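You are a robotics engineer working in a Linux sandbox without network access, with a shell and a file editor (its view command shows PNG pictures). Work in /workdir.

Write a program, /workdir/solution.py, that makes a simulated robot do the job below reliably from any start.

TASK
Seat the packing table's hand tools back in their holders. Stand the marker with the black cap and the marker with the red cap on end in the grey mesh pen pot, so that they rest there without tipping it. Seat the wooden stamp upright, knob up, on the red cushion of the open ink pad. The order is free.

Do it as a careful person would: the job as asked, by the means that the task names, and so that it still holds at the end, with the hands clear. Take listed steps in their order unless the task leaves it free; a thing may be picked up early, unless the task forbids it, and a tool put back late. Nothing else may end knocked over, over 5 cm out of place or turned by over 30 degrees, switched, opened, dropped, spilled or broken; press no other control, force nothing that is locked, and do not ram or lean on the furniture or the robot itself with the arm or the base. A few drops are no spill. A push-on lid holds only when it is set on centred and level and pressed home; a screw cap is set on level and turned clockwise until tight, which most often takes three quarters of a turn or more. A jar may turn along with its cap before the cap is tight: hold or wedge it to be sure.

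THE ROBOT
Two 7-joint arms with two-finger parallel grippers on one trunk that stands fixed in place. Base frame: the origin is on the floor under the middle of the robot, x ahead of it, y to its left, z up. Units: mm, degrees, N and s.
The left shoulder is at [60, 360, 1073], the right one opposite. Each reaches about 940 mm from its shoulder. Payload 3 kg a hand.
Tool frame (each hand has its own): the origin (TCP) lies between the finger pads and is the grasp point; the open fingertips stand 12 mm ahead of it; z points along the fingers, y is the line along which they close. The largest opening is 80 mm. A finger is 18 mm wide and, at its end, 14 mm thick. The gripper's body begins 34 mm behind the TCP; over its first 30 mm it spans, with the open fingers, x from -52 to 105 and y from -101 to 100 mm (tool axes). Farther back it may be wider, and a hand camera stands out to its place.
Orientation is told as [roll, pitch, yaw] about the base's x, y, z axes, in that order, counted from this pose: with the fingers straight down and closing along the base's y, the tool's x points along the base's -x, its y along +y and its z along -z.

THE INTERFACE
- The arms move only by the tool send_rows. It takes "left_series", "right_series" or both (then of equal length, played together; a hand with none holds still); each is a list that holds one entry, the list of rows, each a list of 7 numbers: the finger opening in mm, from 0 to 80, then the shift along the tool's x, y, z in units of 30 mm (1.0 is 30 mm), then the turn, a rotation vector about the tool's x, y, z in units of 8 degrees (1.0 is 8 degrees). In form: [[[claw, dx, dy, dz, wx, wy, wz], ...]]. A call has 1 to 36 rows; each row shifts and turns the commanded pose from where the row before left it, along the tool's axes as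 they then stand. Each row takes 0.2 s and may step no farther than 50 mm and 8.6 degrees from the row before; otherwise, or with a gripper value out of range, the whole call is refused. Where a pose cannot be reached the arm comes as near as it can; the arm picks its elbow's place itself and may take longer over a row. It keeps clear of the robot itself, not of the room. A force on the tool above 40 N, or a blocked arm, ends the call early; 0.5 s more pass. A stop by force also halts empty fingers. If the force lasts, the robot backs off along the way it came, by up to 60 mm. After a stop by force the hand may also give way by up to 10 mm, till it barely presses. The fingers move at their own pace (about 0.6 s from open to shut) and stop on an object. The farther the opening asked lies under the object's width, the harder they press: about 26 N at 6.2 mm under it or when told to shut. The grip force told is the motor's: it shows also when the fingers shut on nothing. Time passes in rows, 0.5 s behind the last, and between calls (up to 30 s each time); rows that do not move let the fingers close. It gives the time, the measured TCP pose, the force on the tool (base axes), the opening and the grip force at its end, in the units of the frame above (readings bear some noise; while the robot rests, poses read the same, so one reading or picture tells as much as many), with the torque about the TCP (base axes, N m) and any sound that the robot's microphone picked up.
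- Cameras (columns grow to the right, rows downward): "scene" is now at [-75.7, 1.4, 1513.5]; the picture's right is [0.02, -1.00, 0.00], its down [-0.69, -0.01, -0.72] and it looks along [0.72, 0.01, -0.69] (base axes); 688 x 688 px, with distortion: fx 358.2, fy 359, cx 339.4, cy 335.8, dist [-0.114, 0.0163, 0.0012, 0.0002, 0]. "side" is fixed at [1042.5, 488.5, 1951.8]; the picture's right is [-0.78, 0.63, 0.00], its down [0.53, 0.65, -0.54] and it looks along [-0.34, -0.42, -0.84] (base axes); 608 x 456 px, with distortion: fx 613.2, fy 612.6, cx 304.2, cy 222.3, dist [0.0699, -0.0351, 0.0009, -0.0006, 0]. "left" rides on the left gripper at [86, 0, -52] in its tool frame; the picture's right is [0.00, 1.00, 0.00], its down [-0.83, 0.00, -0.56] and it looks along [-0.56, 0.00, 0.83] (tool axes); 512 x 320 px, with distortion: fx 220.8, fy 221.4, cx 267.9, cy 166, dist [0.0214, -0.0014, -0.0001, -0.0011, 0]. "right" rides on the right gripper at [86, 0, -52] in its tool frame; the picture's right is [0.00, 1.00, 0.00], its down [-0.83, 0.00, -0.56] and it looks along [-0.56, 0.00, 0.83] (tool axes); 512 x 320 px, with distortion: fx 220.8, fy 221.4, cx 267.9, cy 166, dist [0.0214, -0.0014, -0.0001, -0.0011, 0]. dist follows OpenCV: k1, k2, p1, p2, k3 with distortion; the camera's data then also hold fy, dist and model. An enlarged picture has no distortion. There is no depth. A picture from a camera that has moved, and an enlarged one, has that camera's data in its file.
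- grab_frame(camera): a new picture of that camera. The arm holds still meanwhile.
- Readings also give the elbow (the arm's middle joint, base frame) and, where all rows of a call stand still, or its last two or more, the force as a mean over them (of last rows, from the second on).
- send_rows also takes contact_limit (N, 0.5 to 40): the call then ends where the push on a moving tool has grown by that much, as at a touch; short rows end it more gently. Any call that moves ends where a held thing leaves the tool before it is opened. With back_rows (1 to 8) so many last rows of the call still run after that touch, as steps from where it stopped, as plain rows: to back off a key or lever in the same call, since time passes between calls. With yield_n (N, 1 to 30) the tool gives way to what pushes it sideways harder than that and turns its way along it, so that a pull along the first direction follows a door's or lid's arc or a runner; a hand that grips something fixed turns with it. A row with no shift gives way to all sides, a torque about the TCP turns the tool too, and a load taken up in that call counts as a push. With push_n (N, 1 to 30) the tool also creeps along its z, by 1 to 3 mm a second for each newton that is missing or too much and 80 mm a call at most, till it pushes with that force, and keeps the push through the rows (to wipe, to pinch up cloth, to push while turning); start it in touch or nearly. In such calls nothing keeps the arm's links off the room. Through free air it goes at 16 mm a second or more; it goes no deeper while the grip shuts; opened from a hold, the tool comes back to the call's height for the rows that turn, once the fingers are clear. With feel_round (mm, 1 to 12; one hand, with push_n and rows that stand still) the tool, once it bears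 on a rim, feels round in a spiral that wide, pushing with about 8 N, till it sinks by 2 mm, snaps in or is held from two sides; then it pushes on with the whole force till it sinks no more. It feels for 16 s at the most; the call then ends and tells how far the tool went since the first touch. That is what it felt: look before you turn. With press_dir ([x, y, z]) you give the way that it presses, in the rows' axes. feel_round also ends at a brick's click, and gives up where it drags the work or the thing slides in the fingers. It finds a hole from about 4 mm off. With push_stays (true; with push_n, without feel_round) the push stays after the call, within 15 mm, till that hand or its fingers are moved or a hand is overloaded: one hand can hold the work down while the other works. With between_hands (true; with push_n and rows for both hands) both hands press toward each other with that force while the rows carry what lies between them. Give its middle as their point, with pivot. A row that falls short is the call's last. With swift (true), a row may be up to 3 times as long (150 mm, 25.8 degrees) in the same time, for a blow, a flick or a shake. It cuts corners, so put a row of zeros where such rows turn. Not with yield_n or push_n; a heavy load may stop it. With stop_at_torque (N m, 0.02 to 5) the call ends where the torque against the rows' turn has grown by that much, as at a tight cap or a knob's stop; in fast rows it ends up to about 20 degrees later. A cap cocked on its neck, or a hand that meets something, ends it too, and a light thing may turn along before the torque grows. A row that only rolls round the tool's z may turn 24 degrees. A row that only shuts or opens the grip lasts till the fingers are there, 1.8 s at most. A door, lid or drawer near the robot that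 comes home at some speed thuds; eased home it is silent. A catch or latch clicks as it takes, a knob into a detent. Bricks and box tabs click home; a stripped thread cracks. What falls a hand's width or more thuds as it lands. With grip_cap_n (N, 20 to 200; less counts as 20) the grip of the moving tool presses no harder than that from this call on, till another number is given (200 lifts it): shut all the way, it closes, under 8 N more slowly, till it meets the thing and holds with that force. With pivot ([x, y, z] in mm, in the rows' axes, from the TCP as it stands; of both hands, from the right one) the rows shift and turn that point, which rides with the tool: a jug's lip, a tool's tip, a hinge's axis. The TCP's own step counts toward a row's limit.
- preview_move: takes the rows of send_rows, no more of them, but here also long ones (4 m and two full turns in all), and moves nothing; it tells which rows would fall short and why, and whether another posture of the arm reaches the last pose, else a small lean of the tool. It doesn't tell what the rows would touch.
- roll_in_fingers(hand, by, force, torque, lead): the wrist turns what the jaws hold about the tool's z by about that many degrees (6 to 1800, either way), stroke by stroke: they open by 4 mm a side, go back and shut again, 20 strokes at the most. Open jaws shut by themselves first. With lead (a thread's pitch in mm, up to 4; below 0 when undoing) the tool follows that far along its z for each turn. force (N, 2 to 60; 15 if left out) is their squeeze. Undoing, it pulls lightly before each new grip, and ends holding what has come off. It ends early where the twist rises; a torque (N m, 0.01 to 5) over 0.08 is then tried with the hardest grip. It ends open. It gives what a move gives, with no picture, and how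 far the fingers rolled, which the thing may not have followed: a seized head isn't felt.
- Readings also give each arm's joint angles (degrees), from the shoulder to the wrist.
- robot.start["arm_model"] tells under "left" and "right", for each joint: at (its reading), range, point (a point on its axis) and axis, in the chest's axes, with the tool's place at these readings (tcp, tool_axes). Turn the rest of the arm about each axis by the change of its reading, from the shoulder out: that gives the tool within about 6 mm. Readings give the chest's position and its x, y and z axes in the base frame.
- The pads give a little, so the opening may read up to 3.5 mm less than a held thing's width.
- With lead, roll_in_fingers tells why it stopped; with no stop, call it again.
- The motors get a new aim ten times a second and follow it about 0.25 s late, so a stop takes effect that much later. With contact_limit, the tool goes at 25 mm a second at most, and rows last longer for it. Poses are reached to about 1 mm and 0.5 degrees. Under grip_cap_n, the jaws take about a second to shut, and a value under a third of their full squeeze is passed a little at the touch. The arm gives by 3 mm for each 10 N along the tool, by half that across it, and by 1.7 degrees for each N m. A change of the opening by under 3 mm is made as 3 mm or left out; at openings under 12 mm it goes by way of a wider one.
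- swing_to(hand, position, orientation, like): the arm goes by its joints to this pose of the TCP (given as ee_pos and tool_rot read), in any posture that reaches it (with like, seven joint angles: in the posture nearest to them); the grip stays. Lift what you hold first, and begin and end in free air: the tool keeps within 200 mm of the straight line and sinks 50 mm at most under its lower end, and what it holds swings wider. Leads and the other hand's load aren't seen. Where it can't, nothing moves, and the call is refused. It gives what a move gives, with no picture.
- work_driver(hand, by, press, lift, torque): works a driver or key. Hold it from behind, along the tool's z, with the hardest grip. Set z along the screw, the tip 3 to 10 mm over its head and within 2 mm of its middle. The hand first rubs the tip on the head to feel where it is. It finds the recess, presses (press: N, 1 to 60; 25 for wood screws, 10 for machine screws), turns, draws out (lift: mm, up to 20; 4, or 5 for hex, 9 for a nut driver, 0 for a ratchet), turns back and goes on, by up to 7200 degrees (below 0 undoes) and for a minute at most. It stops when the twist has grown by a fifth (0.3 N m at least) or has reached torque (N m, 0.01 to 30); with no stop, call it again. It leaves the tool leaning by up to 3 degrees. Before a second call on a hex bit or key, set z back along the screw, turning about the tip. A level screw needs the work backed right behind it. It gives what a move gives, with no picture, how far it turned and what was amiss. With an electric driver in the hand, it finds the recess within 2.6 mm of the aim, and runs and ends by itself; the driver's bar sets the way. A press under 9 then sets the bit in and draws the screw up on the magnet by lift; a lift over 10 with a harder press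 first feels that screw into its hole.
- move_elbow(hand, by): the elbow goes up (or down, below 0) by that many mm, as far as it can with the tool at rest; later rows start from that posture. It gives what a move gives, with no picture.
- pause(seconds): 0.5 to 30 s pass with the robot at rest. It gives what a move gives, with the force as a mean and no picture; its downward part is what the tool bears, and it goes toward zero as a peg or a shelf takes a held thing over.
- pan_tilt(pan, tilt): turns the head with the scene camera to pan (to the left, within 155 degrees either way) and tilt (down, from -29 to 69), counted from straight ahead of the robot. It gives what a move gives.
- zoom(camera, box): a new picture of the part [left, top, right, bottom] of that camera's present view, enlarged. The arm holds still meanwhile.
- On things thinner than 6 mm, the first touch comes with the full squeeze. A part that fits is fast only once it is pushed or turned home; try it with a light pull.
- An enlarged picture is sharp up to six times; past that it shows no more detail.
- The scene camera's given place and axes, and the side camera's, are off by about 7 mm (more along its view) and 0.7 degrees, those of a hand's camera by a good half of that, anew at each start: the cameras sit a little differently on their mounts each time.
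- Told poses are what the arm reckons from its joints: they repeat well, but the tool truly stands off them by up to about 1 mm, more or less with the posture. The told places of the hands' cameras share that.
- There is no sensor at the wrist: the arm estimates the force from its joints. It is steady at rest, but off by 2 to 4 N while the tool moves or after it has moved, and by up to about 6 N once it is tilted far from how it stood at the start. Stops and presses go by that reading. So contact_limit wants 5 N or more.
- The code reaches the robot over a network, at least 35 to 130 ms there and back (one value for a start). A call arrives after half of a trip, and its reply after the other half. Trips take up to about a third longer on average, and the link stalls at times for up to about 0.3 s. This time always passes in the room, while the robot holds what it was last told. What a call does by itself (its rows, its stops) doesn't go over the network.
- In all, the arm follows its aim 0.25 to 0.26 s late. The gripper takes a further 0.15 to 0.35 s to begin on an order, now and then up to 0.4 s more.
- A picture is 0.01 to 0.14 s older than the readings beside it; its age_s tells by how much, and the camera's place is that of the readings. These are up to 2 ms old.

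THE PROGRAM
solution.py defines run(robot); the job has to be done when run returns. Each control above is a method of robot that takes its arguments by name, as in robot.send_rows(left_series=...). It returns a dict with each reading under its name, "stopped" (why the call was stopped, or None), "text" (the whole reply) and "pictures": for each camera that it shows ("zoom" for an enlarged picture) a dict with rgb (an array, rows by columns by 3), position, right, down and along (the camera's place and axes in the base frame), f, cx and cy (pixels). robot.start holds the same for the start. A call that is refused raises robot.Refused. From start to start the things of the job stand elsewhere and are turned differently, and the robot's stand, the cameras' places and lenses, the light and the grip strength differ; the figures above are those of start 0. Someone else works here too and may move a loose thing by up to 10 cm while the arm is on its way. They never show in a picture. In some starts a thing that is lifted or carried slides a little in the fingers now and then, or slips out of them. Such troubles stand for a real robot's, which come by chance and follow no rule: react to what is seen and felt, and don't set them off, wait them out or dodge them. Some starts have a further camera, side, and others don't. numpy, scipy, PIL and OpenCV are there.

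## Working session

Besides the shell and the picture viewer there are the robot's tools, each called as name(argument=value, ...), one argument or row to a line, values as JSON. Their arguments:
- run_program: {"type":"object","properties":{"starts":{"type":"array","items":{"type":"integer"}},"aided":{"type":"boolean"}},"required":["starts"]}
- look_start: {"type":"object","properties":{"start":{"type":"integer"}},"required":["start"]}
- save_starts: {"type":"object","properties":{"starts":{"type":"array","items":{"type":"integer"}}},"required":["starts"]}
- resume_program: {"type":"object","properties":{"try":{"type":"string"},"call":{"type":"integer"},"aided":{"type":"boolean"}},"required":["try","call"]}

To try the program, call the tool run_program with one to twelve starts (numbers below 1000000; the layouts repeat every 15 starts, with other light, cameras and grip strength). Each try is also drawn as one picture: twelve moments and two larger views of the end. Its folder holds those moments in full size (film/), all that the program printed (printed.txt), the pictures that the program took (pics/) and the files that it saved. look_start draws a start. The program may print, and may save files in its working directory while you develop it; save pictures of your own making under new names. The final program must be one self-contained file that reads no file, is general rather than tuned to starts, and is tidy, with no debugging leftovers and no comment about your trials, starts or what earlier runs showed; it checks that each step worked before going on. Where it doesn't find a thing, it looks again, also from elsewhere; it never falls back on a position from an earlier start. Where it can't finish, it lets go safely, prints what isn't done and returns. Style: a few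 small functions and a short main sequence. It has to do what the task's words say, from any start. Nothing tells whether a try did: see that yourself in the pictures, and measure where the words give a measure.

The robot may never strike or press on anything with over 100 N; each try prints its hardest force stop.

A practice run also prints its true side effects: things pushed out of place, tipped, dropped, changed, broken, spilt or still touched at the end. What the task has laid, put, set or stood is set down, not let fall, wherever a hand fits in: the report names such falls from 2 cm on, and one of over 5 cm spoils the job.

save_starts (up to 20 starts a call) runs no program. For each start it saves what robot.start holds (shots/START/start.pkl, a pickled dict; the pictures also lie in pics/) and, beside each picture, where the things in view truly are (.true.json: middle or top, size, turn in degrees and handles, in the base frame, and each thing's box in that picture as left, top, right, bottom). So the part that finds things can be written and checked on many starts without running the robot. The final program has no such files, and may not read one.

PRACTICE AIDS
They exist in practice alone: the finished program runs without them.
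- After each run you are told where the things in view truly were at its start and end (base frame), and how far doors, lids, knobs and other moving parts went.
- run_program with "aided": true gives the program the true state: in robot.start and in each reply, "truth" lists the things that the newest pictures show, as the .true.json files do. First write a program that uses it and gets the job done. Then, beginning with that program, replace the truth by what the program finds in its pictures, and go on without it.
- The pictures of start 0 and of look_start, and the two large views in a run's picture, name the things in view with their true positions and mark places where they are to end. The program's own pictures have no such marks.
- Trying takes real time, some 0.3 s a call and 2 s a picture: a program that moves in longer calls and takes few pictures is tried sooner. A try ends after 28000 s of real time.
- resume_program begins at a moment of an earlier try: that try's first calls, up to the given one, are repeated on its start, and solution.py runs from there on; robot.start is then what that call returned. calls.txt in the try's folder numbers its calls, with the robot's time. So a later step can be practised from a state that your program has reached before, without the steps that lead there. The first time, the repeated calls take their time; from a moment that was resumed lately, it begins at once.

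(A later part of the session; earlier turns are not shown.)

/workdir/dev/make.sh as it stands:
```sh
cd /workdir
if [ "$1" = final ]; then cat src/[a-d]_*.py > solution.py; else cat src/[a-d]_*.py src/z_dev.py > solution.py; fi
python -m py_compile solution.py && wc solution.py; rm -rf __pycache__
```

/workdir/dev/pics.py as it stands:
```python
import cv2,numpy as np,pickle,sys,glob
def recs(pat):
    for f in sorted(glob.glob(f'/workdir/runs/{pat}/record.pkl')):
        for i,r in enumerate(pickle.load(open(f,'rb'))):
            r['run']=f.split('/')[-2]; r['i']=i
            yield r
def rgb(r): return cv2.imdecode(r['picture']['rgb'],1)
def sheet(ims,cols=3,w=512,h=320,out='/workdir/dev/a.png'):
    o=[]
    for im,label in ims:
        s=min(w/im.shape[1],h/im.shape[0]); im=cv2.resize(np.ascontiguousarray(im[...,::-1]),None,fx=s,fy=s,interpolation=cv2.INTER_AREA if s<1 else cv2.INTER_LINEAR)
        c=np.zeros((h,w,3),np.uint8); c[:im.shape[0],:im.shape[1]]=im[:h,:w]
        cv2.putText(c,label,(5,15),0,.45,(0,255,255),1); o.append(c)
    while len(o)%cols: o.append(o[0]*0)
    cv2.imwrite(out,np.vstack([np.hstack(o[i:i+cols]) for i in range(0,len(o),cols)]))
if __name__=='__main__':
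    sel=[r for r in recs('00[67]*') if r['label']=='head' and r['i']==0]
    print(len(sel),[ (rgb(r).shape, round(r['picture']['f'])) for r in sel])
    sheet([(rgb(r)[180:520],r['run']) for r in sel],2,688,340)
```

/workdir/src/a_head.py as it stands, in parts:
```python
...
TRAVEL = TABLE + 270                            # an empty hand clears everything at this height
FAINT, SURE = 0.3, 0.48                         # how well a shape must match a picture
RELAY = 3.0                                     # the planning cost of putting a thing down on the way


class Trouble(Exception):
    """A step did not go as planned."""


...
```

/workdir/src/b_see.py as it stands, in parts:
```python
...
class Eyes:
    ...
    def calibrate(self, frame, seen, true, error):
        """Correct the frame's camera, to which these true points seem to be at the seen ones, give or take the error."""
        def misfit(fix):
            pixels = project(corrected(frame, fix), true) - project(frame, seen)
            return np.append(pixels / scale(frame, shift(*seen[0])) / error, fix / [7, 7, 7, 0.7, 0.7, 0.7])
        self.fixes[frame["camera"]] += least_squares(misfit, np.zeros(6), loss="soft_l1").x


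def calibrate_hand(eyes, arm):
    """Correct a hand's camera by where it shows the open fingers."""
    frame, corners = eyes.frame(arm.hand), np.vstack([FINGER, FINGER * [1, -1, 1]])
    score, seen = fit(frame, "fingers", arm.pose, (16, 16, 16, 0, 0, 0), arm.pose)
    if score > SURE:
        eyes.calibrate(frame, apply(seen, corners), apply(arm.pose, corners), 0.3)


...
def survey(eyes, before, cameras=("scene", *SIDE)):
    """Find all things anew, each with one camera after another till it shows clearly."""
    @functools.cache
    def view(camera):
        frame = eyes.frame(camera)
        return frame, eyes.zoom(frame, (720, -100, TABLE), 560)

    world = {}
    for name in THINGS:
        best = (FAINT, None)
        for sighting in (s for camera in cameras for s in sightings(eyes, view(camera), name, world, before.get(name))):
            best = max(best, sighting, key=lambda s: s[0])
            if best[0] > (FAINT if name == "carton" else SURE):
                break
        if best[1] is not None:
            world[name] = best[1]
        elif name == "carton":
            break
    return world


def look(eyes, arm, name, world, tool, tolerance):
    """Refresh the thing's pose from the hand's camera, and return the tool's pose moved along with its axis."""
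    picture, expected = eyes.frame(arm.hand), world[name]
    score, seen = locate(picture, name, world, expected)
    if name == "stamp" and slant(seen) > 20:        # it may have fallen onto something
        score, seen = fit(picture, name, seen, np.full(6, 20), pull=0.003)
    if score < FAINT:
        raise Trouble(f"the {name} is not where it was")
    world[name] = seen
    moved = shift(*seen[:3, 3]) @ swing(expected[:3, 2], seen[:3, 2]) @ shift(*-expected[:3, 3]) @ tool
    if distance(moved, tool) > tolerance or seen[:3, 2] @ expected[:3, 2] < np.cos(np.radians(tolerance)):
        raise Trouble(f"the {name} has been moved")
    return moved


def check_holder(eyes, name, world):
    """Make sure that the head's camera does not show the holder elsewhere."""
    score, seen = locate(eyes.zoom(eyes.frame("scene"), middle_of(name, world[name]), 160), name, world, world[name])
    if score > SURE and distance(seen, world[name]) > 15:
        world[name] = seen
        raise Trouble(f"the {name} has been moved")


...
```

```bash
cd /workdir/dev && cat v.py && grep -n "#7[5-9]\|#8[0-9]" ../runs/012_start21/log.txt | cut -c1-170; python v.py 012_start19:4,18 012_start21:81,82 012_start16:55 012_start18:55
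```

```text
from lib import *
def load(run):
    R=pickle.load(open(f'/workdir/runs/{run}/rec.pkl','rb'))
    return R
def pc(r):
    p=dict(r['picture']); p['rgb']=cv2.imdecode(p['rgb'],1); p['log']=np.log(p['rgb'].astype(np.float32)+12); return p
def show(r,label=''):
    p=pc(r); im=p['rgb'].copy()
    for f in r['fits']:
        draw(p,f['name'],f['pose'],im); label+=f" {f['name'][:5]} {f['score']:.2f}"
    return im,label
if __name__=='__main__':
    ims=[]
    for a in sys.argv[1:]:
        run,ids=a.split(':'); R=load(run)
        for i in eval('['+ids+']'): ims.append(show(R[i],f'{run[4:]} #{i}'))
    sheet(ims,3,600,375)
161:    fit #77 scene f=1390 carton 0.45 [ 865. -383.  760.] slant 0 err 
162:    fit #78 scene f=2754 pad 0.75 [653. 219. 774.] slant 0 err [-1.  0.  0.]
163:    fit #79 scene f=2962 pot 0.56 [ 781. -236.  809.] slant 0 err 
164:    fit #80 scene f=2657 stamp 0.53 [650. 217. 812.] slant 0 err [-1. -1.  0.]
165:    fit #81 scene f=2948 red marker 0.40 [ 817. -241.  831.] slant 7 err [22. -3.  0.]
166:    fit #76 scene f=635 red marker 0.48 [ 814. -240.  831.] slant 5 err [19. -2.  0.]
167:    fit #82 scene f=2991 red marker 0.49 [ 817. -241.  831.] slant 5 err [22. -3.  0.]
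168:    fit #83 scene f=2900 black marker 0.62 [ 762. -227.  832.] slant 0 err [-3. -2.  1.]
```

View /workdir/dev/a.png

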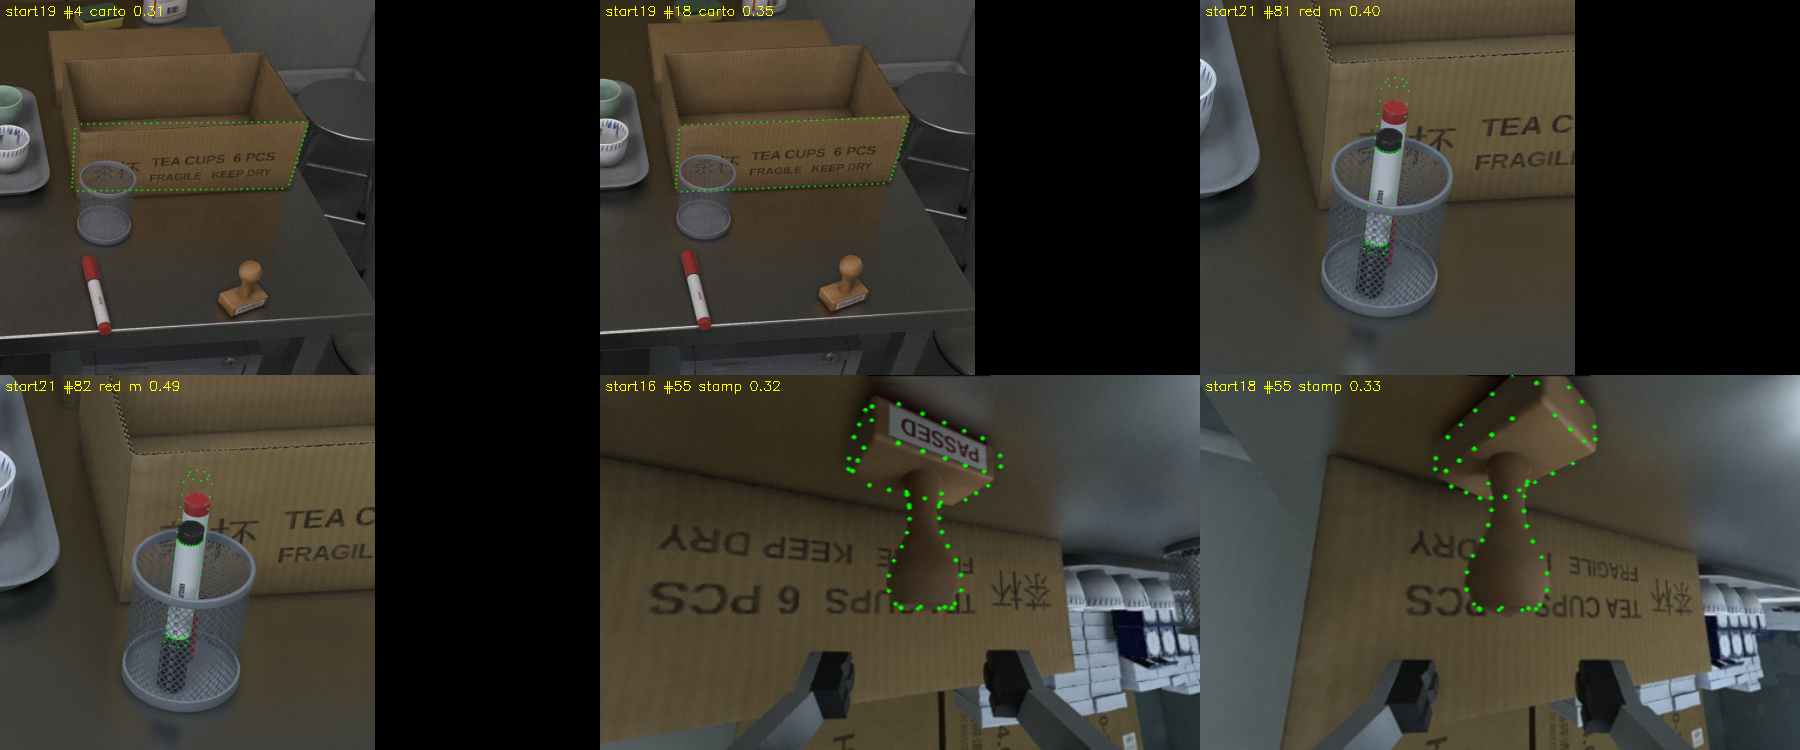

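```bash
cd /workdir/dev && grep -n "stamp" ../runs/012_start16/log.txt | cut -c1-150 | head -30; python v.py 012_start16:22,23,25,26,46 012_start18:46; cat lib.py
```

```text
15:    fit #3 scene f=633 stamp 0.46 [ 843. -313.  798.] slant 0 err [ 5. -6. -0.]
16:    fit #7 scene f=3122 stamp 0.45 [ 841. -313.  798.] slant 0 err [ 3. -6. -0.]
17:    fit #3 scene f=633 stamp 0.46 [ 843. -313.  798.] slant 0 err [ 5. -6. -0.]
18:    fit #8 scene f=3122 stamp 0.46 [ 842. -313.  798.] slant 0 err [ 4. -6. -0.]
23:SURVEY {'carton': ([923.0, -289.0, 760.0], 0), 'pad': ([693.0, 263.0, 760.0], 0), 'pot': ([856.0, 44.0, 809.0], 0), 'stamp': ([842.0, -313.0, 798.0
34:    fit #14 right f=221 stamp 0.45 [ 839. -307.  798.] slant 0 err [ 1. -0. -0.]
43:    fit #22 scene f=3139 stamp 0.48 [ 838. -305.  798.] slant 0 err [-0.  2. -0.]
44:    fit #18 scene f=640 stamp 0.47 [ 839. -305.  798.] slant 0 err [ 1.  2. -0.]
45:    fit #23 scene f=3135 stamp 0.47 [ 838. -305.  798.] slant 0 err [-0.  2. -0.]
46:    fit #26 left f=1304 stamp 0.23 [ 844. -281.  782.] slant 72 err [  6.  26. -16.]
47:    fit #25 left f=288 stamp 0.45 [ 840. -274.  782.] slant 72 err [  2.  33. -16.]
48:    fit #27 left f=1269 stamp 0.23 [ 844. -279.  782.] slant 72 err [  6.  28. -16.]
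49:    fit #30 right f=796 stamp 0.51 [ 842. -307.  798.] slant 0 err [ 4. -0. -0.]
52:SURVEY {'carton': ([919.0, -280.0, 760.0], 0), 'pad': ([695.0, 278.0, 760.0], 0), 'pot': ([856.0, 55.0, 809.0], 0), 'stamp': ([842.0, -307.0, 798.0
76:    fit #43 scene f=3144 stamp 0.47 [ 837. -305.  798.] slant 0 err [-1.  2. -0.]
77:    fit #39 scene f=640 stamp 0.47 [ 839. -305.  798.] slant 0 err [ 1.  2. -0.]
78:    fit #44 scene f=3131 stamp 0.47 [ 837. -305.  798.] slant 0 err [-1.  2. -0.]
79:    fit #47 left f=1296 stamp 0.27 [ 842. -279.  782.] slant 72 err [  4.  28. -16.]
80:    fit #46 left f=288 stamp 0.40 [ 840. -274.  782.] slant 72 err [  2.  33. -16.]
81:    fit #48 left f=1269 stamp 0.28 [ 842. -279.  782.] slant 72 err [  4.  28. -16.]
82:    fit #51 right f=800 stamp 0.51 [ 842. -307.  798.] slant 0 err [ 4. -0. -0.]
85:SURVEY {'carton': ([919.0, -279.0, 760.0], 0), 'pad': ([695.0, 278.0, 760.0], 0), 'pot': ([856.0, 55.0, 809.0], 0), 'stamp': ([842.0, -307.0, 798.0
86:PRINT STEP stamp right final [ 842. -308.  825.   19.  -41.   25.] [694. 278. 839.  29. -35.  40.]
88:    fit #54 right f=221 stamp 0.41 [ 834. -312.  798.] slant 0 err [-4. -5. -0.]
91:    fit #55 right f=221 stamp 0.32 [ 837. -309.  798.] slant 0 err [-1. -2. -0.]
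96:    fit #56 right f=221 stamp HELD 0.47 [698. 279. 827.] slant 4 err [ 2. -1. -2.]
98:PRINT Setting the stamp down anew: there is no place for the stamp as it is held
100:PRINT Setting the stamp down anew: there is no place for the stamp as it is held
102:PRINT Setting the stamp down anew: there is no place for the stamp as it is held
104:    fit #57 right f=221 stamp HELD 0.45 [710. 160. 828.] slant 2 err [ 2. -0. -2.]
import os
os.environ['OMP_NUM_THREADS']='1'; os.environ['OPENBLAS_NUM_THREADS']='1'
import sys,time; sys.path.insert(0,'/workdir/dev')
from pics import *
exec(open('/workdir/src/a_head.py').read()); exec(open('/workdir/src/b_see.py').read())
np.set_printoptions(suppress=True,linewidth=200,precision=1)
def pic(r):
    p=dict(r['picture']); p['rgb']=rgb(r)
    for k in ('position','right','down','along'): p[k]=np.array(p[k],float)
    p['log']=np.log(p['rgb'].astype(np.float32)+12)
    return p
def truths(name,truth):
    key={"pot":"pen pot","pad":"ink pad","stamp":"inspection stamp"}.get(name,"marker pen")
    return [t for t in truth if t["name"]==key and ("top" if name in("pad","pot") else "centre") in t]
def tposes(name,truth):
    out=[]
    for t in truths(name,truth):
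        if name=='pad': out.append(shift(*t["top"][:2],TABLE)@turn(z=t["yaw"]))
        elif name=='pot': out.append(shift(*t["top"][:2],TABLE))
        elif name=='stamp':
            if t['tilt']>50: out+=[shift(*t['centre'])@turn(z=t['yaw']+a)@turn(90)@shift(z=-38.5) for a in (0,180)]
            else: out.append(shift(*t['centre'])@turn(z=t['yaw'])@shift(z=-38.5))
        else: out+=[shift(*t['centre'])@turn(z=t['yaw'])@turn(y=90-u*t['tilt']) for u in ((1,-1) if t['tilt']>1 else (1,))]
    return out
def draw(p,name,pose,im=None,col=(0,255,0)):
    im=p['rgb'].copy() if im is None else im
    M=PROBES[name]; P=apply(pose,M[:,:3]); n=M[:,3:6]@pose[:3,:3].T
    f=(unit(p['position']-P)*n).sum(1); ok=(f>=M[:,9])&(f<=M[:,10])
    for u,v in project(p,P[ok]):
        if abs(u)<5000 and abs(v)<5000: cv2.circle(im,(int(round(u*4)),int(round(v*4))),4,col,-1,cv2.LINE_AA,2)
    return im
def crop(p,im,point,mm):
    u,v=project(p,np.array(point)); r=int(mm*p['f']/np.linalg.norm(point-p['position']))
    return cv2.getRectSubPix(im,(2*r,2*r),(float(u),float(v)))
CAL=pickle.load(open('/workdir/dev/cal.pkl','rb'))
def cpic(r):
    p=pic(r)
    if (r['run'],r['camera']) in CAL: p['position']=p['position']-r['tool'][:3,:3]@CAL[r['run'],r['camera']]
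    return p
```

View /workdir/dev/a.png

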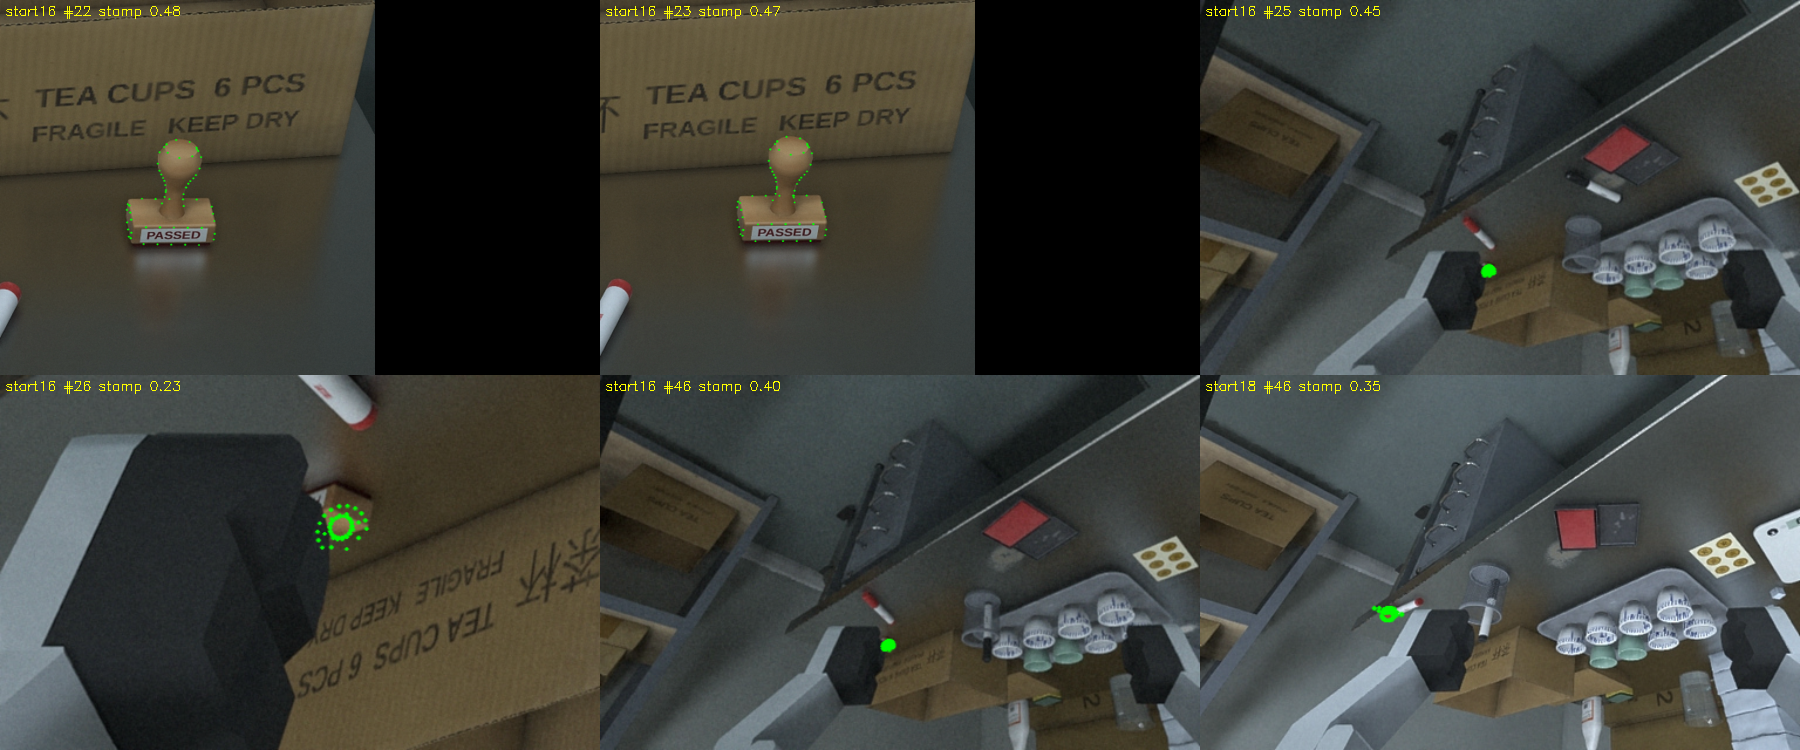

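```bash
cd /workdir && grep -n "FAINT\|SURE" src/*.py dev/*.py | cut -c1-170; python - <<'E'
p='/workdir/src/a_head.py'
s=open(p).read()
old='''FAINT, SURE = 0.3, 0.48                         # how well a shape must match a picture
RELAY = 3.0                                     # the planning cost of putting a thing down on the way
'''
new='''RELAY = 3.0                                     # the planning cost of putting a thing down on the way

# How well a shape must match a picture to count as clearly seen, and to count as seen at all.
CLEAR = {"fingers": 0.5, "carton": 0.25, "pad": 0.5, "pot": 0.45, "stamp": 0.42, "red marker": 0.56, "black marker": 0.56}
FAINT = {name: 0.6 * score for name, score in CLEAR.items()}
'''
assert old in s
open(p,'w').write(s.replace(old,new))
p='/workdir/src/b_see.py'
s=open(p).read()
for old,new in [
 ('''    if score > SURE:
        eyes.calibrate(frame''','''    if score > CLEAR["fingers"]:
        eyes.calibrate(frame'''),
 ('''                if score > SURE:
''','''                if score > CLEAR[name]:
'''),
 ("best = (FAINT, None)","best = (FAINT[name], None)"),
 ('''if best[0] > (FAINT if name == "carton" else SURE):''','''if best[0] > CLEAR[name]:'''),
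 ("if score < FAINT:","if score < FAINT[name]:"),
 ("if score > SURE and distance","if score > CLEAR[name] and distance")]:
    assert s.count(old)==1,old
    s=s.replace(old,new)
open(p,'w').write(s)
E
grep -n "FAINT\|SURE\|CLEAR" src/*.py | cut -c1-150; sh dev/make.sh
```

```text
src/a_head.py:31:FAINT, SURE = 0.3, 0.48                         # how well a shape must match a picture
src/b_see.py:244:    if score > SURE:
src/b_see.py:256:                if score > SURE:
src/b_see.py:282:        best = (FAINT, None)
src/b_see.py:285:            if best[0] > (FAINT if name == "carton" else SURE):
src/b_see.py:300:    if score < FAINT:
src/b_see.py:312:    if score > SURE and distance(seen, world[name]) > 15:
src/a_head.py:34:CLEAR = {"fingers": 0.5, "carton": 0.25, "pad": 0.5, "pot": 0.45, "stamp": 0.42, "red marker": 0.56, "black marker": 0.56}
src/a_head.py:35:FAINT = {name: 0.6 * score for name, score in CLEAR.items()}
src/b_see.py:244:    if score > CLEAR["fingers"]:
src/b_see.py:256:                if score > CLEAR[name]:
src/b_see.py:282:        best = (FAINT[name], None)
src/b_see.py:285:            if best[0] > CLEAR[name]:
src/b_see.py:300:    if score < FAINT[name]:
src/b_see.py:312:    if score > CLEAR[name] and distance(seen, world[name]) > 15:
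  908  5769 45134 solution.py
```

run_program(
  starts=[22,23,24,25,26,27,28,29,30,31,32,33],
)

```text
start 22: the program ran to its end; ended at 333 s after 216 calls; force stops 0; side effects: none; picture: runs/013_start22/film.png
truly, at the start (base frame, mm): marker pen middle [762.0, 40.0, 769.0], turned -154.0 degrees; pen pot top [794.0, -146.0, 764.0], turned -175.0 degrees; marker pen middle [650.0, -184.0, 769.0], turned 30.0 degrees; inspection stamp middle [648.0, -384.0, 798.0], turned -132.0 degrees; ink pad top [661.0, 279.0, 774.0], turned -123.0 degrees; ink pad middle [691.0, 259.0, 768.0], turned -123.0 degrees; pen pot middle [794.0, -146.0, 809.0], turned -175.0 degrees
truly, at the end (base frame, mm): marker pen middle [799.0, -160.0, 831.0], turned -60.0 degrees; pen pot top [794.0, -146.0, 764.0], turned -175.0 degrees; marker pen middle [789.0, -137.0, 825.0], turned -14.0 degrees; inspection stamp middle [662.0, 279.0, 812.0], turned -123.0 degrees; ink pad top [660.0, 279.0, 774.0], turned -123.0 degrees
truly, parts that move: top drawer slides from 0 (shut) to 315 (open) mm: 0 at the start, 0 to 0 on the way, 0 at the end; check scale tare button slides from 0 (shut) to 2 (open) mm: -0 at the start, -0 to -0 on the way, -0 at the end; second drawer slides from 0 (shut) to 315 (open) mm: 0 at the start, 0 to 0 on the way, 0 at the end
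STEP stamp right final [ 649. -382.  825.   16.  -25.   32.] [662. 277. 839.  20. -22.  42.]
Setting the stamp down anew: there is no place for the stamp as it is held
Setting the stamp down anew: there is no place for the stamp as it is held
Setting the stamp down anew: there is no place for the stamp as it is held
STEP stamp left final [666. 122. 823.  -0.   0. -76.] [663. 278. 839.   0.  -0. -78.]
STEP red marker left final [ 610. -206.  776.   22.  -39. -151.] [ 807. -134.  880.  -23.  -39.  -30.]
Looking again: the red marker slipped out
STEP red marker right relay [ 688. -206.  773.    0.   -0.   64.] [ 619. -215.  773.    0.   -0.  -30.]
Looking again: the red marker slipped out
STEP red marker left final [ 619. -218.  776.   13.  -43. -164.] [ 807. -134.  880.  -23.  -39.  -30.]
Looking again: the red marker slipped out
STEP black marker left final [ 716.   15.  776.   19.  -41. -155.] [ 787. -153.  888.  -39.  -22.  -60.]
Done: both markers stand in the pot and the stamp sits on the pad.

start 23: the program ran to its end; ended at 883 s after 582 calls; force stops 0; side effects: stamp tipped; stamp on the floor; picture: runs/013_start23/film.png
truly, at the start (base frame, mm): marker pen middle [614.0, 71.0, 769.0], turned 98.0 degrees; pen pot top [773.0, -31.0, 764.0], turned 140.0 degrees; marker pen middle [641.0, -168.0, 769.0], turned -21.0 degrees; inspection stamp middle [808.0, -443.0, 798.0], turned 101.0 degrees; ink pad top [736.0, 255.0, 774.0], turned -155.0 degrees; ink pad middle [751.0, 222.0, 768.0], turned -155.0 degrees; pen pot middle [773.0, -31.0, 809.0], turned 140.0 degrees
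truly, at the end (base frame, mm): marker pen middle [727.0, -240.0, 770.0], turned 150.0 degrees; pen pot top [773.0, -31.0, 764.0], turned 140.0 degrees; marker pen middle [792.0, -32.0, 831.0], turned 71.0 degrees; inspection stamp middle [569.0, -348.0, 16.0], turned 163.0 degrees; ink pad top [736.0, 255.0, 774.0], turned -155.0 degrees
truly, parts that move: top drawer slides from 0 (shut) to 315 (open) mm: 0 at the start, 0 to 0 on the way, 0 at the end; second drawer slides from 0 (shut) to 315 (open) mm: 0 at the start, 0 to 0 on the way, 0 at the end
STEP stamp right relay [ 805. -441.  825.   -1.  -30.   -3.] [693.  80. 825.  -8. -29. -15.]
Looking again: the stamp slipped out
STEP red marker right final [ 597. -148.  776.  -16.  -42.  159.] [789. -37. 880.  43. -12.  75.]
STEP black marker right relay [606. 120. 773.   0.  -0.  99.] [ 687. -216.  773.    0.   -0.  150.]
STEP black marker right final [ 687. -216.  776.  -22.  -39.  151.] [753. -32. 880.  12. -43.  15.]
Looking again: the black marker slipped out
STEP black marker right final [ 733. -281.  776.   40.   -5.  -98.] [753. -28. 880. -13. -48. -15.]
Looking again: the black marker slipped out
STEP black marker right relay [ 684. -167.  773.   -0.   -0.  109.] [ 687. -216.  773.    0.    0.  -30.]
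STEP black marker right relay [ 729. -239.  773.    0.    0.  -30.] [ 730. -240.  773.    0.    0.  -30.]
STEP black marker right relay [ 730. -239.  773.   -0.    0.  -30.] [ 730. -240.  773.    0.    0.  -30.]
STEP black marker right relay [ 730. -239.  773.   -0.    0.  -30.] [ 730. -240.  773.    0.    0.  -30.]
STEP black marker right relay [ 730. -239.  773.    0.    0.  -30.] [ 729. -240.  773.    0.    0.  -30.]
STEP black marker right relay [ 728. -240.  773.    0.    0.  -30.] [ 730. -240.  773.    0.    0.  -30.]
STEP black marker right relay [ 728. -239.  773.   -0.   -0.  -30.] [ 729. -240.  773.    0.    0.  -30.]
STEP black marker right relay [ 730. -239.  773.    0.    0.  -30.] [ 729. -240.  773.    0.    0.  -30.]
STEP black marker right relay [ 727. -238.  772.   -0.    0.  -30.] [ 730. -240.  773.    0.    0.  -30.]
STEP black marker right relay [ 729. -239.  773.    0.    0.  -30.] [ 730. -240.  773.    0.    0.  -30.]
STEP black marker right relay [ 730. -239.  773.   -0.   -0.  -30.] [ 729. -240.  773.    0.    0.  -30.]
Not done: the black marker is not seen in the pot; the stamp is not seen in the pad

start 24: the program ran to its end; ended at 263 s after 158 calls; force stops 0; side effects: none; picture: runs/013_start24/film.png
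truly, at the start (base frame, mm): marker pen middle [671.0, -98.0, 769.0], turned -65.0 degrees; pen pot top [627.0, 42.0, 764.0], turned 6.0 degrees; marker pen middle [685.0, -304.0, 769.0], turned 119.0 degrees; inspection stamp middle [765.0, -482.0, 798.0], turned -117.0 degrees; ink pad top [687.0, 236.0, 774.0], turned 75.0 degrees; pen pot middle [627.0, 42.0, 809.0], turned 6.0 degrees; ink pad middle [652.0, 246.0, 768.0], turned 75.0 degrees; blue and white tea cup middle [958.0, 48.0, 794.0], turned -52.0 degrees; blue and white tea cup middle [966.0, 142.0, 794.0], turned 51.0 degrees; blue and white tea cup middle [968.0, 243.0, 794.0], turned 25.0 degrees; blue and white tea cup middle [956.0, -49.0, 794.0], turned 3.0 degrees
truly, at the end (base frame, mm): marker pen middle [649.0, 41.0, 831.0], turned -142.0 degrees; pen pot top [627.0, 42.0, 764.0], turned 6.0 degrees; marker pen middle [612.0, 39.0, 831.0], turned 5.0 degrees; inspection stamp middle [687.0, 234.0, 812.0], turned -104.0 degrees; ink pad top [687.0, 237.0, 774.0], turned 75.0 degrees
truly, parts that move: top drawer slides from 0 (shut) to 315 (open) mm: 0 at the start, 0 to 0 on the way, 0 at the end; check scale tare button slides from 0 (shut) to 2 (open) mm: -0 at the start, -0 to -0 on the way, -0 at the end; second drawer slides from 0 (shut) to 315 (open) mm: 0 at the start, 0 to 0 on the way, 0 at the end
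STEP stamp right final [ 769. -483.  825.   16.  -25.   33.] [686. 234. 839.  21. -21.  45.]
STEP black marker right relay [ 695. -143.  773.   -0.   -0.  115.] [ 713. -160.  773.    0.   -0.  180.]
STEP black marker left final [ 620. -161.  776.    1.  -45. -179.] [ 651.   45.  880.  -32.   32. -135.]
STEP red marker right final [ 665. -263.  776.  -39.  -22.  119.] [608.  40. 880.  -0. -45.   0.]
Done: both markers stand in the pot and the stamp sits on the pad.

start 25: the program ran to its end; ended at 264 s after 159 calls; force stops 0; side effects: none; picture: runs/013_start25/film.png
truly, at the start (base frame, mm): marker pen middle [752.0, 64.0, 769.0], turned -19.0 degrees; pen pot top [786.0, -36.0, 764.0], turned -98.0 degrees; marker pen middle [735.0, -319.0, 769.0], turned -91.0 degrees; inspection stamp middle [619.0, -253.0, 798.0], turned 65.0 degrees; ink pad top [703.0, 225.0, 774.0], turned -33.0 degrees; ink pad middle [723.0, 255.0, 768.0], turned -33.0 degrees; pen pot middle [786.0, -36.0, 809.0], turned -98.0 degrees; shipping box middle [975.0, -330.0, 825.0], turned -90.0 degrees
truly, at the end (base frame, mm): marker pen middle [799.0, -42.0, 831.0], turned 73.0 degrees; pen pot top [786.0, -36.0, 764.0], turned -97.0 degrees; marker pen middle [770.0, -26.0, 831.0], turned -32.0 degrees; inspection stamp middle [702.0, 221.0, 812.0], turned 151.0 degrees; ink pad top [703.0, 225.0, 774.0], turned -33.0 degrees
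truly, parts that move: top drawer slides from 0 (shut) to 315 (open) mm: 0 at the start, 0 to 0 on the way, 0 at the end; check scale tare button slides from 0 (shut) to 2 (open) mm: -0 at the start, -0 to -0 on the way, -0 at the end; second drawer slides from 0 (shut) to 315 (open) mm: 0 at the start, 0 to 0 on the way, 0 at the end
STEP black marker right final [706.  78. 776. -15. -42. 160.] [801. -45. 880.  43. -12.  75.]
STEP stamp left final [ 617. -253.  825.  -25.  -17.  -56.] [701. 221. 839.  13. -27.  26.]
STEP red marker right relay [ 736. -295.  773.   -0.    0.   90.] [ 705. -228.  773.   -0.   -0.  150.]
STEP red marker right final [ 684. -217.  776.  -22.  -39.  150.] [767. -27. 880. -23. -39. -30.]
Done: both markers stand in the pot and the stamp sits on the pad.

start 26: the program ran to its end; ended at 356 s after 218 calls; force stops 0; side effects: stamp tipped; picture: runs/013_start26/film.png
truly, at the start (base frame, mm): marker pen middle [662.0, 37.0, 769.0], turned 158.0 degrees; pen pot top [682.0, -75.0, 764.0], turned 147.0 degrees; marker pen middle [713.0, -307.0, 769.0], turned -75.0 degrees; inspection stamp middle [760.0, -424.0, 798.0], turned 133.0 degrees; ink pad top [665.0, 278.0, 774.0], turned -166.0 degrees; ink pad middle [674.0, 243.0, 768.0], turned -166.0 degrees; pen pot middle [682.0, -75.0, 809.0], turned 147.0 degrees; gold label sticker middle [895.0, 365.0, 760.0], turned -90.0 degrees; blue and white tea cup middle [968.0, 243.0, 794.0], turned 25.0 degrees; gold label sticker middle [895.0, 405.0, 760.0], turned -90.0 degrees; blue and white tea cup middle [966.0, 143.0, 794.0], turned 51.0 degrees; gold label sticker middle [935.0, 365.0, 760.0], turned -90.0 degrees; sticker backing card middle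 [935.0, 385.0, 760.0], turned -90.0 degrees; gold label sticker middle [935.0, 405.0, 760.0], turned -90.0 degrees; blue and white tea cup middle [958.0, 48.0, 794.0], turned -51.0 degrees; check scale tare button middle [896.0, 490.0, 779.0], slid to -0.0 (shut 0.0, open 2.0)
truly, at the end (base frame, mm): marker pen middle [698.0, -79.0, 831.0], turned -36.0 degrees; pen pot top [682.0, -75.0, 764.0], turned 147.0 degrees; marker pen middle [668.0, -75.0, 831.0], turned -71.0 degrees; inspection stamp middle [776.0, -156.0, 776.0], turned 178.0 degrees; ink pad top [665.0, 278.0, 774.0], turned -166.0 degrees
truly, parts that move: check scale tare button slides from 0 (shut) to 2 (open) mm: -0 at the start, -0 to -0 on the way, -0 at the end; top drawer slides from 0 (shut) to 315 (open) mm: 0 at the start, 0 to 0 on the way, 0 at the end; second drawer slides from 0 (shut) to 315 (open) mm: 0 at the start, 0 to 0 on the way, 0 at the end
STEP stamp right final [ 757. -425.  825.   -8.  -29.  -16.] [665. 277. 839.  21. -21.  45.]
Looking again: the stamp slipped out
STEP black marker right final [617.  53. 776. -17. -42. 158.] [703. -84. 880.  39.  22. 120.]
Looking again: the black marker has been moved
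STEP black marker left relay [714. 102. 773.   0.   0. -48.] [607.  80. 773.   0.   0.   0.]
STEP black marker right final [611.  80. 776.   0. -45. 180.] [703. -84. 880.  39.  22. 120.]
STEP red marker right relay [ 700. -261.  773.   -0.   -0.  106.] [ 608. -240.  773.    0.   -0.  180.]
STEP red marker left final [ 609. -243.  776.    1.  -45. -179.] [660. -74. 880. -12. -43. -15.]
Looking again: the red marker slipped out
STEP red marker left final [ 641. -236.  776.    7.  -45. -172.] [661. -75. 880. -12. -43. -15.]
Not done: the stamp is not seen in the pad

start 27: the program ran to its end; ended at 625 s after 426 calls; force stops 0; side effects: none; picture: runs/013_start27/film.png
truly, at the start (base frame, mm): marker pen middle [652.0, 155.0, 769.0], turned 44.0 degrees; pen pot top [785.0, 10.0, 764.0], turned -74.0 degrees; marker pen middle [662.0, -217.0, 769.0], turned 178.0 degrees; inspection stamp middle [704.0, -342.0, 798.0], turned 75.0 degrees; ink pad top [727.0, 282.0, 774.0], turned -27.0 degrees; ink pad middle [744.0, 314.0, 768.0], turned -27.0 degrees; pen pot middle [785.0, 10.0, 809.0], turned -74.0 degrees
truly, at the end (base frame, mm): marker pen middle [709.0, 123.0, 770.0], turned 40.0 degrees; pen pot top [785.0, 10.0, 764.0], turned -74.0 degrees; marker pen middle [732.0, -161.0, 770.0], turned 179.0 degrees; inspection stamp middle [727.0, 281.0, 812.0], turned 153.0 degrees; ink pad top [727.0, 282.0, 774.0], turned -27.0 degrees
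truly, parts that move: top drawer slides from 0 (shut) to 315 (open) mm: 0 at the start, 0 to 0 on the way, 0 at the end; second drawer slides from 0 (shut) to 315 (open) mm: 0 at the start, 0 to 0 on the way, 0 at the end
STEP black marker left final [ 617.  121.  776.   31.  -33. -137.] [802.  17. 880. -43. -12. -75.]
Looking again: the black marker slipped out
STEP stamp right relay [ 705. -339.  825.    0.   -0.   43.] [ 695. -120.  825.    0.   -0.   60.]
STEP stamp left final [ 696. -121.  822.   -1.  -30.   -2.] [727. 279. 839.  27. -14.  63.]
STEP black marker left final [ 644.   39.  776.   21.  -40. -152.] [802.  17. 880. -43. -12. -75.]
Looking again: the black marker slipped out
STEP black marker left final [ 646.   32.  776.   24.  -38. -147.] [803.  17. 880. -43. -12. -75.]
Looking again: the black marker has been moved
STEP red marker left final [ 616. -215.  776.   -1.  -45. -182.] [803.  17. 880. -43. -12. -75.]
Looking again: the red marker slipped out
STEP red marker right relay [ 723. -165.  773.   -0.    0.   31.] [ 681. -160.  773.    0.    0.    0.]
STEP red marker left final [ 684. -158.  775.   -0.  -45. -180.] [803.  17. 880. -43. -12. -75.]
Looking again: the red marker slipped out
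STEP red marker right relay [ 681. -155.  775.    1.  -20.  183.] [ 682. -160.  775.   -0.  -20.  180.]
STEP red marker right relay [ 685. -158.  774.   -0.  -20.  181.] [ 682. -160.  775.   -0.  -20.  180.]
STEP red marker right relay [ 685. -159.  775.    0.  -20.  180.] [ 682. -160.  775.   -0.  -20.  180.]
STEP red marker right relay [ 685. -159.  775.   -0.  -20.  179.] [ 682. -160.  775.   -0.  -20.  180.]
STEP red marker right relay [ 685. -158.  775.   -0.  -20.  180.] [ 682. -160.  775.   -0.  -20.  180.]
STEP red marker right relay [ 684. -159.  775.    0.  -20.  181.] [ 682. -160.  775.   -0.  -20.  180.]
STEP red marker right relay [ 686. -158.  775.   -0.  -20.  179.] [ 682. -160.  775.   -0.  -20.  180.]
STEP red marker right relay [ 684. -159.  775.   -0.  -20.  180.] [ 682. -160.  775.   -0.  -20.  180.]
Not done: the red marker is not seen in the pot; the black marker is not seen in the pot

start 28: the program ran to its end; ended at 469 s after 308 calls; force stops 0; side effects: stamp tipped; picture: runs/013_start28/film.png
truly, at the start (base frame, mm): marker pen middle [679.0, 34.0, 769.0], turned -125.0 degrees; pen pot top [796.0, -5.0, 764.0], turned -20.0 degrees; marker pen middle [690.0, -265.0, 769.0], turned -1.0 degrees; inspection stamp middle [793.0, -438.0, 798.0], turned -18.0 degrees; ink pad top [767.0, 196.0, 774.0], turned 2.0 degrees; ink pad middle [766.0, 232.0, 768.0], turned 2.0 degrees; pen pot middle [796.0, -5.0, 809.0], turned -20.0 degrees
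truly, at the end (base frame, mm): marker pen middle [797.0, -18.0, 831.0], turned 124.0 degrees; pen pot top [807.0, -29.0, 764.0], turned -38.0 degrees; marker pen middle [801.0, -41.0, 829.0], turned 35.0 degrees; inspection stamp middle [886.0, -37.0, 790.0], turned -131.0 degrees; ink pad top [767.0, 196.0, 774.0], turned 2.0 degrees
truly, parts that move: check scale tare button slides from 0 (shut) to 2 (open) mm: -0 at the start, -0 to -0 on the way, -0 at the end; top drawer slides from 0 (shut) to 315 (open) mm: 0 at the start, 0 to 0 on the way, 0 at the end; second drawer slides from 0 (shut) to 315 (open) mm: 0 at the start, 0 to 0 on the way, 0 at the end
STEP stamp right final [ 793. -434.  825.   18.  -41.   23.] [762. 195. 839.  33. -31.  47.]
Looking again: the stamp slipped out
STEP black marker left final [ 649.   -5.  776.   37.  -26. -126.] [808.   3. 880. -39. -23. -60.]
Looking again: the black marker slipped out
STEP black marker left final [ 705.  -41.  776.   28.  -35. -142.] [809.   3. 880. -39. -23. -60.]
Looking again: the black marker slipped out
STEP black marker left final [ 670.  -34.  776.   32.  -32. -135.] [809. -46. 880. -32. -32. -45.]
Looking again: the black marker slipped out
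STEP red marker left final [ 642. -261.  776.   -0.  -45. -180.] [809. -46. 880. -32. -32. -45.]
STEP black marker left final [ 662.  -77.  776.   36.  -17. -116.] [775. -51. 880.  -0. -50.  -0.]
Looking again: the black marker slipped out
STEP black marker right final [710.  13. 776. -34. -30. 131.] [778. -62. 880.  22. -39.  30.]
Looking again: the black marker slipped out
STEP black marker right final [706.  20. 776. -36. -27. 128.] [797. -21. 888.  43. -12.  75.]
Not done: the stamp is not seen in the pad

start 29: the program ran to its end; ended at 295 s after 187 calls; force stops 0; side effects: none; picture: runs/013_start29/film.png
truly, at the start (base frame, mm): marker pen middle [792.0, 67.0, 769.0], turned 18.0 degrees; pen pot top [855.0, -144.0, 764.0], turned 174.0 degrees; marker pen middle [745.0, -325.0, 769.0], turned 28.0 degrees; inspection stamp middle [715.0, -445.0, 798.0], turned -76.0 degrees; ink pad top [747.0, 260.0, 774.0], turned 5.0 degrees; pen pot middle [855.0, -144.0, 809.0], turned 174.0 degrees
truly, at the end (base frame, mm): marker pen middle [840.0, -141.0, 831.0], turned -7.0 degrees; pen pot top [855.0, -144.0, 764.0], turned 174.0 degrees; marker pen middle [871.0, -144.0, 831.0], turned 24.0 degrees; inspection stamp middle [748.0, 259.0, 812.0], turned -175.0 degrees; ink pad top [747.0, 260.0, 774.0], turned 5.0 degrees
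truly, parts that move: top drawer slides from 0 (shut) to 315 (open) mm: 0 at the start, 0 to 0 on the way, 0 at the end; check scale tare button slides from 0 (shut) to 2 (open) mm: -0 at the start, -0 to -0 on the way, -0 at the end; second drawer slides from 0 (shut) to 315 (open) mm: 0 at the start, 0 to 0 on the way, 0 at the end
STEP stamp right relay [ 715. -445.  825.    0.  -15.    0.] [747. -40. 825.  -4. -14. -15.]
STEP stamp left final [747. -39. 825.  -7. -13. -29.] [ 748.  260.  839.  -14.    6. -115.]
STEP red marker right relay [ 703. -347.  773.    0.   -0.   28.] [ 705. -175.  773.    0.   -0.  -30.]
STEP red marker right final [ 706. -176.  776.  -22.  -39.  150.] [ 869. -148.  880.   22.  -39.   30.]
STEP black marker right final [747.  53. 776.  13. -43. 197.] [ 836. -144.  880.   -0.  -45.    0.]
Done: both markers stand in the pot and the stamp sits on the pad.

start 30: the program ran to its end; ended at 213 s after 134 calls; force stops 0; side effects: none; picture: runs/013_start30/film.png
truly, at the start (base frame, mm): marker pen middle [626.0, -64.0, 769.0], turned 105.0 degrees; pen pot top [730.0, 57.0, 764.0], turned -12.0 degrees; marker pen middle [737.0, -243.0, 769.0], turned -15.0 degrees; inspection stamp middle [783.0, -481.0, 798.0], turned -147.0 degrees; ink pad top [674.0, 253.0, 774.0], turned -92.0 degrees; pen pot middle [730.0, 57.0, 809.0], turned -12.0 degrees; ink pad middle [710.0, 252.0, 768.0], turned -92.0 degrees
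truly, at the end (base frame, mm): marker pen middle [747.0, 62.0, 831.0], turned -34.0 degrees; pen pot top [730.0, 57.0, 764.0], turned -12.0 degrees; marker pen middle [716.0, 47.0, 831.0], turned 9.0 degrees; inspection stamp middle [673.0, 255.0, 812.0], turned -92.0 degrees; ink pad top [674.0, 254.0, 774.0], turned -92.0 degrees
truly, parts that move: top drawer slides from 0 (shut) to 315 (open) mm: 0 at the start, 0 to 0 on the way, 0 at the end; check scale tare button slides from 0 (shut) to 2 (open) mm: -0 at the start, -0 to -0 on the way, -0 at the end; second drawer slides from 0 (shut) to 315 (open) mm: 0 at the start, 0 to 0 on the way, 0 at the end
STEP stamp right final [ 780. -482.  825.   -6.  -29.  -12.] [673. 253. 839.  20. -22.  43.]
STEP black marker right final [ 637. -112.  776.   44.   10.  -77.] [743.  60. 880. -23. -39. -30.]
STEP red marker right final [ 691. -231.  776.  -10.  -39.  166.] [712.  46. 880.  13. -48.  15.]
Done: both markers stand in the pot and the stamp sits on the pad.

start 31: the program ran to its end; ended at 295 s after 182 calls; force stops 0; side effects: none; picture: runs/013_start31/film.png
truly, at the start (base frame, mm): marker pen middle [754.0, 178.0, 769.0], turned -169.0 degrees; pen pot top [853.0, 55.0, 764.0], turned -2.0 degrees; marker pen middle [718.0, -151.0, 769.0], turned 153.0 degrees; inspection stamp middle [838.0, -307.0, 798.0], turned -95.0 degrees; ink pad top [694.0, 279.0, 774.0], turned -81.0 degrees; ink pad middle [730.0, 285.0, 768.0], turned -81.0 degrees; pen pot middle [853.0, 55.0, 809.0], turned -2.0 degrees
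truly, at the end (base frame, mm): marker pen middle [869.0, 54.0, 831.0], turned -25.0 degrees; pen pot top [853.0, 55.0, 764.0], turned -2.0 degrees; marker pen middle [839.0, 53.0, 831.0], turned 58.0 degrees; inspection stamp middle [691.0, 274.0, 812.0], turned -75.0 degrees; ink pad top [695.0, 280.0, 774.0], turned -81.0 degrees
truly, parts that move: top drawer slides from 0 (shut) to 315 (open) mm: 0 at the start, 0 to 0 on the way, 0 at the end; second drawer slides from 0 (shut) to 315 (open) mm: 0 at the start, 0 to 0 on the way, 0 at the end
STEP black marker left final [ 704.  168.  776.    8.  -44. -170.] [863.  58. 880. -23. -39. -30.]
STEP stamp right final [ 834. -305.  825.   19.  -41.   25.] [692. 277. 839.  28. -35.  39.]
STEP red marker left final [ 673. -129.  776.  -21.  -40. -207.] [831.  55. 880.  -0. -45.   0.]
Looking again: the red marker slipped out
STEP red marker right relay [723. -89. 773.  -0.   0.  54.] [729. -80. 773.   0.   0.   0.]
STEP red marker left final [ 728.  -80.  776.   -1.  -45. -181.] [831.  55. 880.  -0. -45.  -0.]
Done: both markers stand in the pot and the stamp sits on the pad.

start 32: the program ran to its end; ended at 288 s after 175 calls; force stops 0; side effects: none; picture: runs/013_start32/film.png
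truly, at the start (base frame, mm): marker pen middle [647.0, 75.0, 769.0], turned -54.0 degrees; pen pot top [783.0, 53.0, 764.0], turned 173.0 degrees; marker pen middle [707.0, -261.0, 769.0], turned 146.0 degrees; inspection stamp middle [649.0, -441.0, 798.0], turned 33.0 degrees; ink pad top [688.0, 280.0, 774.0], turned 96.0 degrees; ink pad middle [652.0, 276.0, 768.0], turned 96.0 degrees; pen pot middle [783.0, 53.0, 809.0], turned 173.0 degrees
truly, at the end (base frame, mm): marker pen middle [802.0, 54.0, 831.0], turned 118.0 degrees; pen pot top [783.0, 53.0, 764.0], turned 173.0 degrees; marker pen middle [770.0, 41.0, 831.0], turned 32.0 degrees; inspection stamp middle [685.0, 277.0, 812.0], turned 101.0 degrees; ink pad top [688.0, 280.0, 774.0], turned 96.0 degrees
truly, parts that move: top drawer slides from 0 (shut) to 315 (open) mm: 0 at the start, 0 to 0 on the way, 0 at the end; second drawer slides from 0 (shut) to 315 (open) mm: 0 at the start, 0 to 0 on the way, 0 at the end
STEP stamp right final [ 647. -441.  825.  -30.  -33.  -42.] [686. 279. 839.  21. -40.  27.]
STEP black marker right final [619. 115. 776. -32. -23. 126.] [798.  47. 880.  43. -25.  60.]
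Looking again: the black marker has been moved
STEP black marker left relay [698. 138. 773.   0.  -0. -39.] [660. -40. 773.   0.  -0.   0.]
STEP black marker left final [ 610.  -41.  776.    1.  -45. -179.] [800.  59. 880. -43. -12. -75.]
STEP red marker right final [ 667. -237.  776.  -25.  -37.  146.] [765.  41. 880.  22. -39.  30.]
Done: both markers stand in the pot and the stamp sits on the pad.

start 33: the program ran to its end; ended at 348 s after 242 calls; force stops 0; side effects: marker red on the floor; picture: runs/013_start33/film.png
truly, at the start (base frame, mm): marker pen middle [654.0, 78.0, 769.0], turned 18.0 degrees; pen pot top [667.0, -18.0, 764.0], turned 82.0 degrees; marker pen middle [615.0, -293.0, 769.0], turned -98.0 degrees; inspection stamp middle [802.0, -442.0, 798.0], turned 165.0 degrees; ink pad top [675.0, 225.0, 774.0], turned -38.0 degrees; pen pot middle [667.0, -18.0, 809.0], turned 82.0 degrees; ink pad middle [697.0, 254.0, 768.0], turned -38.0 degrees
truly, at the end (base frame, mm): marker pen middle [652.0, -15.0, 828.0], turned -3.0 degrees; pen pot top [667.0, -17.0, 764.0], turned 82.0 degrees; marker pen middle [453.0, -126.0, 8.0], turned -98.0 degrees; inspection stamp middle [668.0, 223.0, 812.0], turned 147.0 degrees; ink pad top [675.0, 225.0, 774.0], turned -38.0 degrees
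truly, parts that move: top drawer slides from 0 (shut) to 315 (open) mm: 0 at the start, 0 to 0 on the way, 0 at the end; check scale tare button slides from 0 (shut) to 2 (open) mm: -0 at the start, -0 to -0 on the way, -0 at the end; second drawer slides from 0 (shut) to 315 (open) mm: 0 at the start, 0 to 0 on the way, 0 at the end
STEP black marker right final [604.  63. 776.  -9. -44. 168.] [685. -24. 880.  39.  22. 120.]
Looking again: the black marker slipped out
STEP stamp right final [ 797. -440.  825.   22.  -39.   30.] [668. 224. 839.   6. -45.   7.]
Looking again: the stamp slipped out
STEP stamp right final [ 804. -396.  825.    8.  -29.   16.] [669. 224. 839.  -4. -30.  -8.]
Looking again: the stamp slipped out
STEP stamp right final [ 794. -344.  825.   21.  -40.   29.] [668. 224. 839.   5. -45.   7.]
STEP red marker right final [ 609. -342.  776.   45.   -5.  -97.] [670. -39. 880.  32.  32. 135.]
Looking again: the red marker slipped out
Not done: the red marker is not seen in the pot
```

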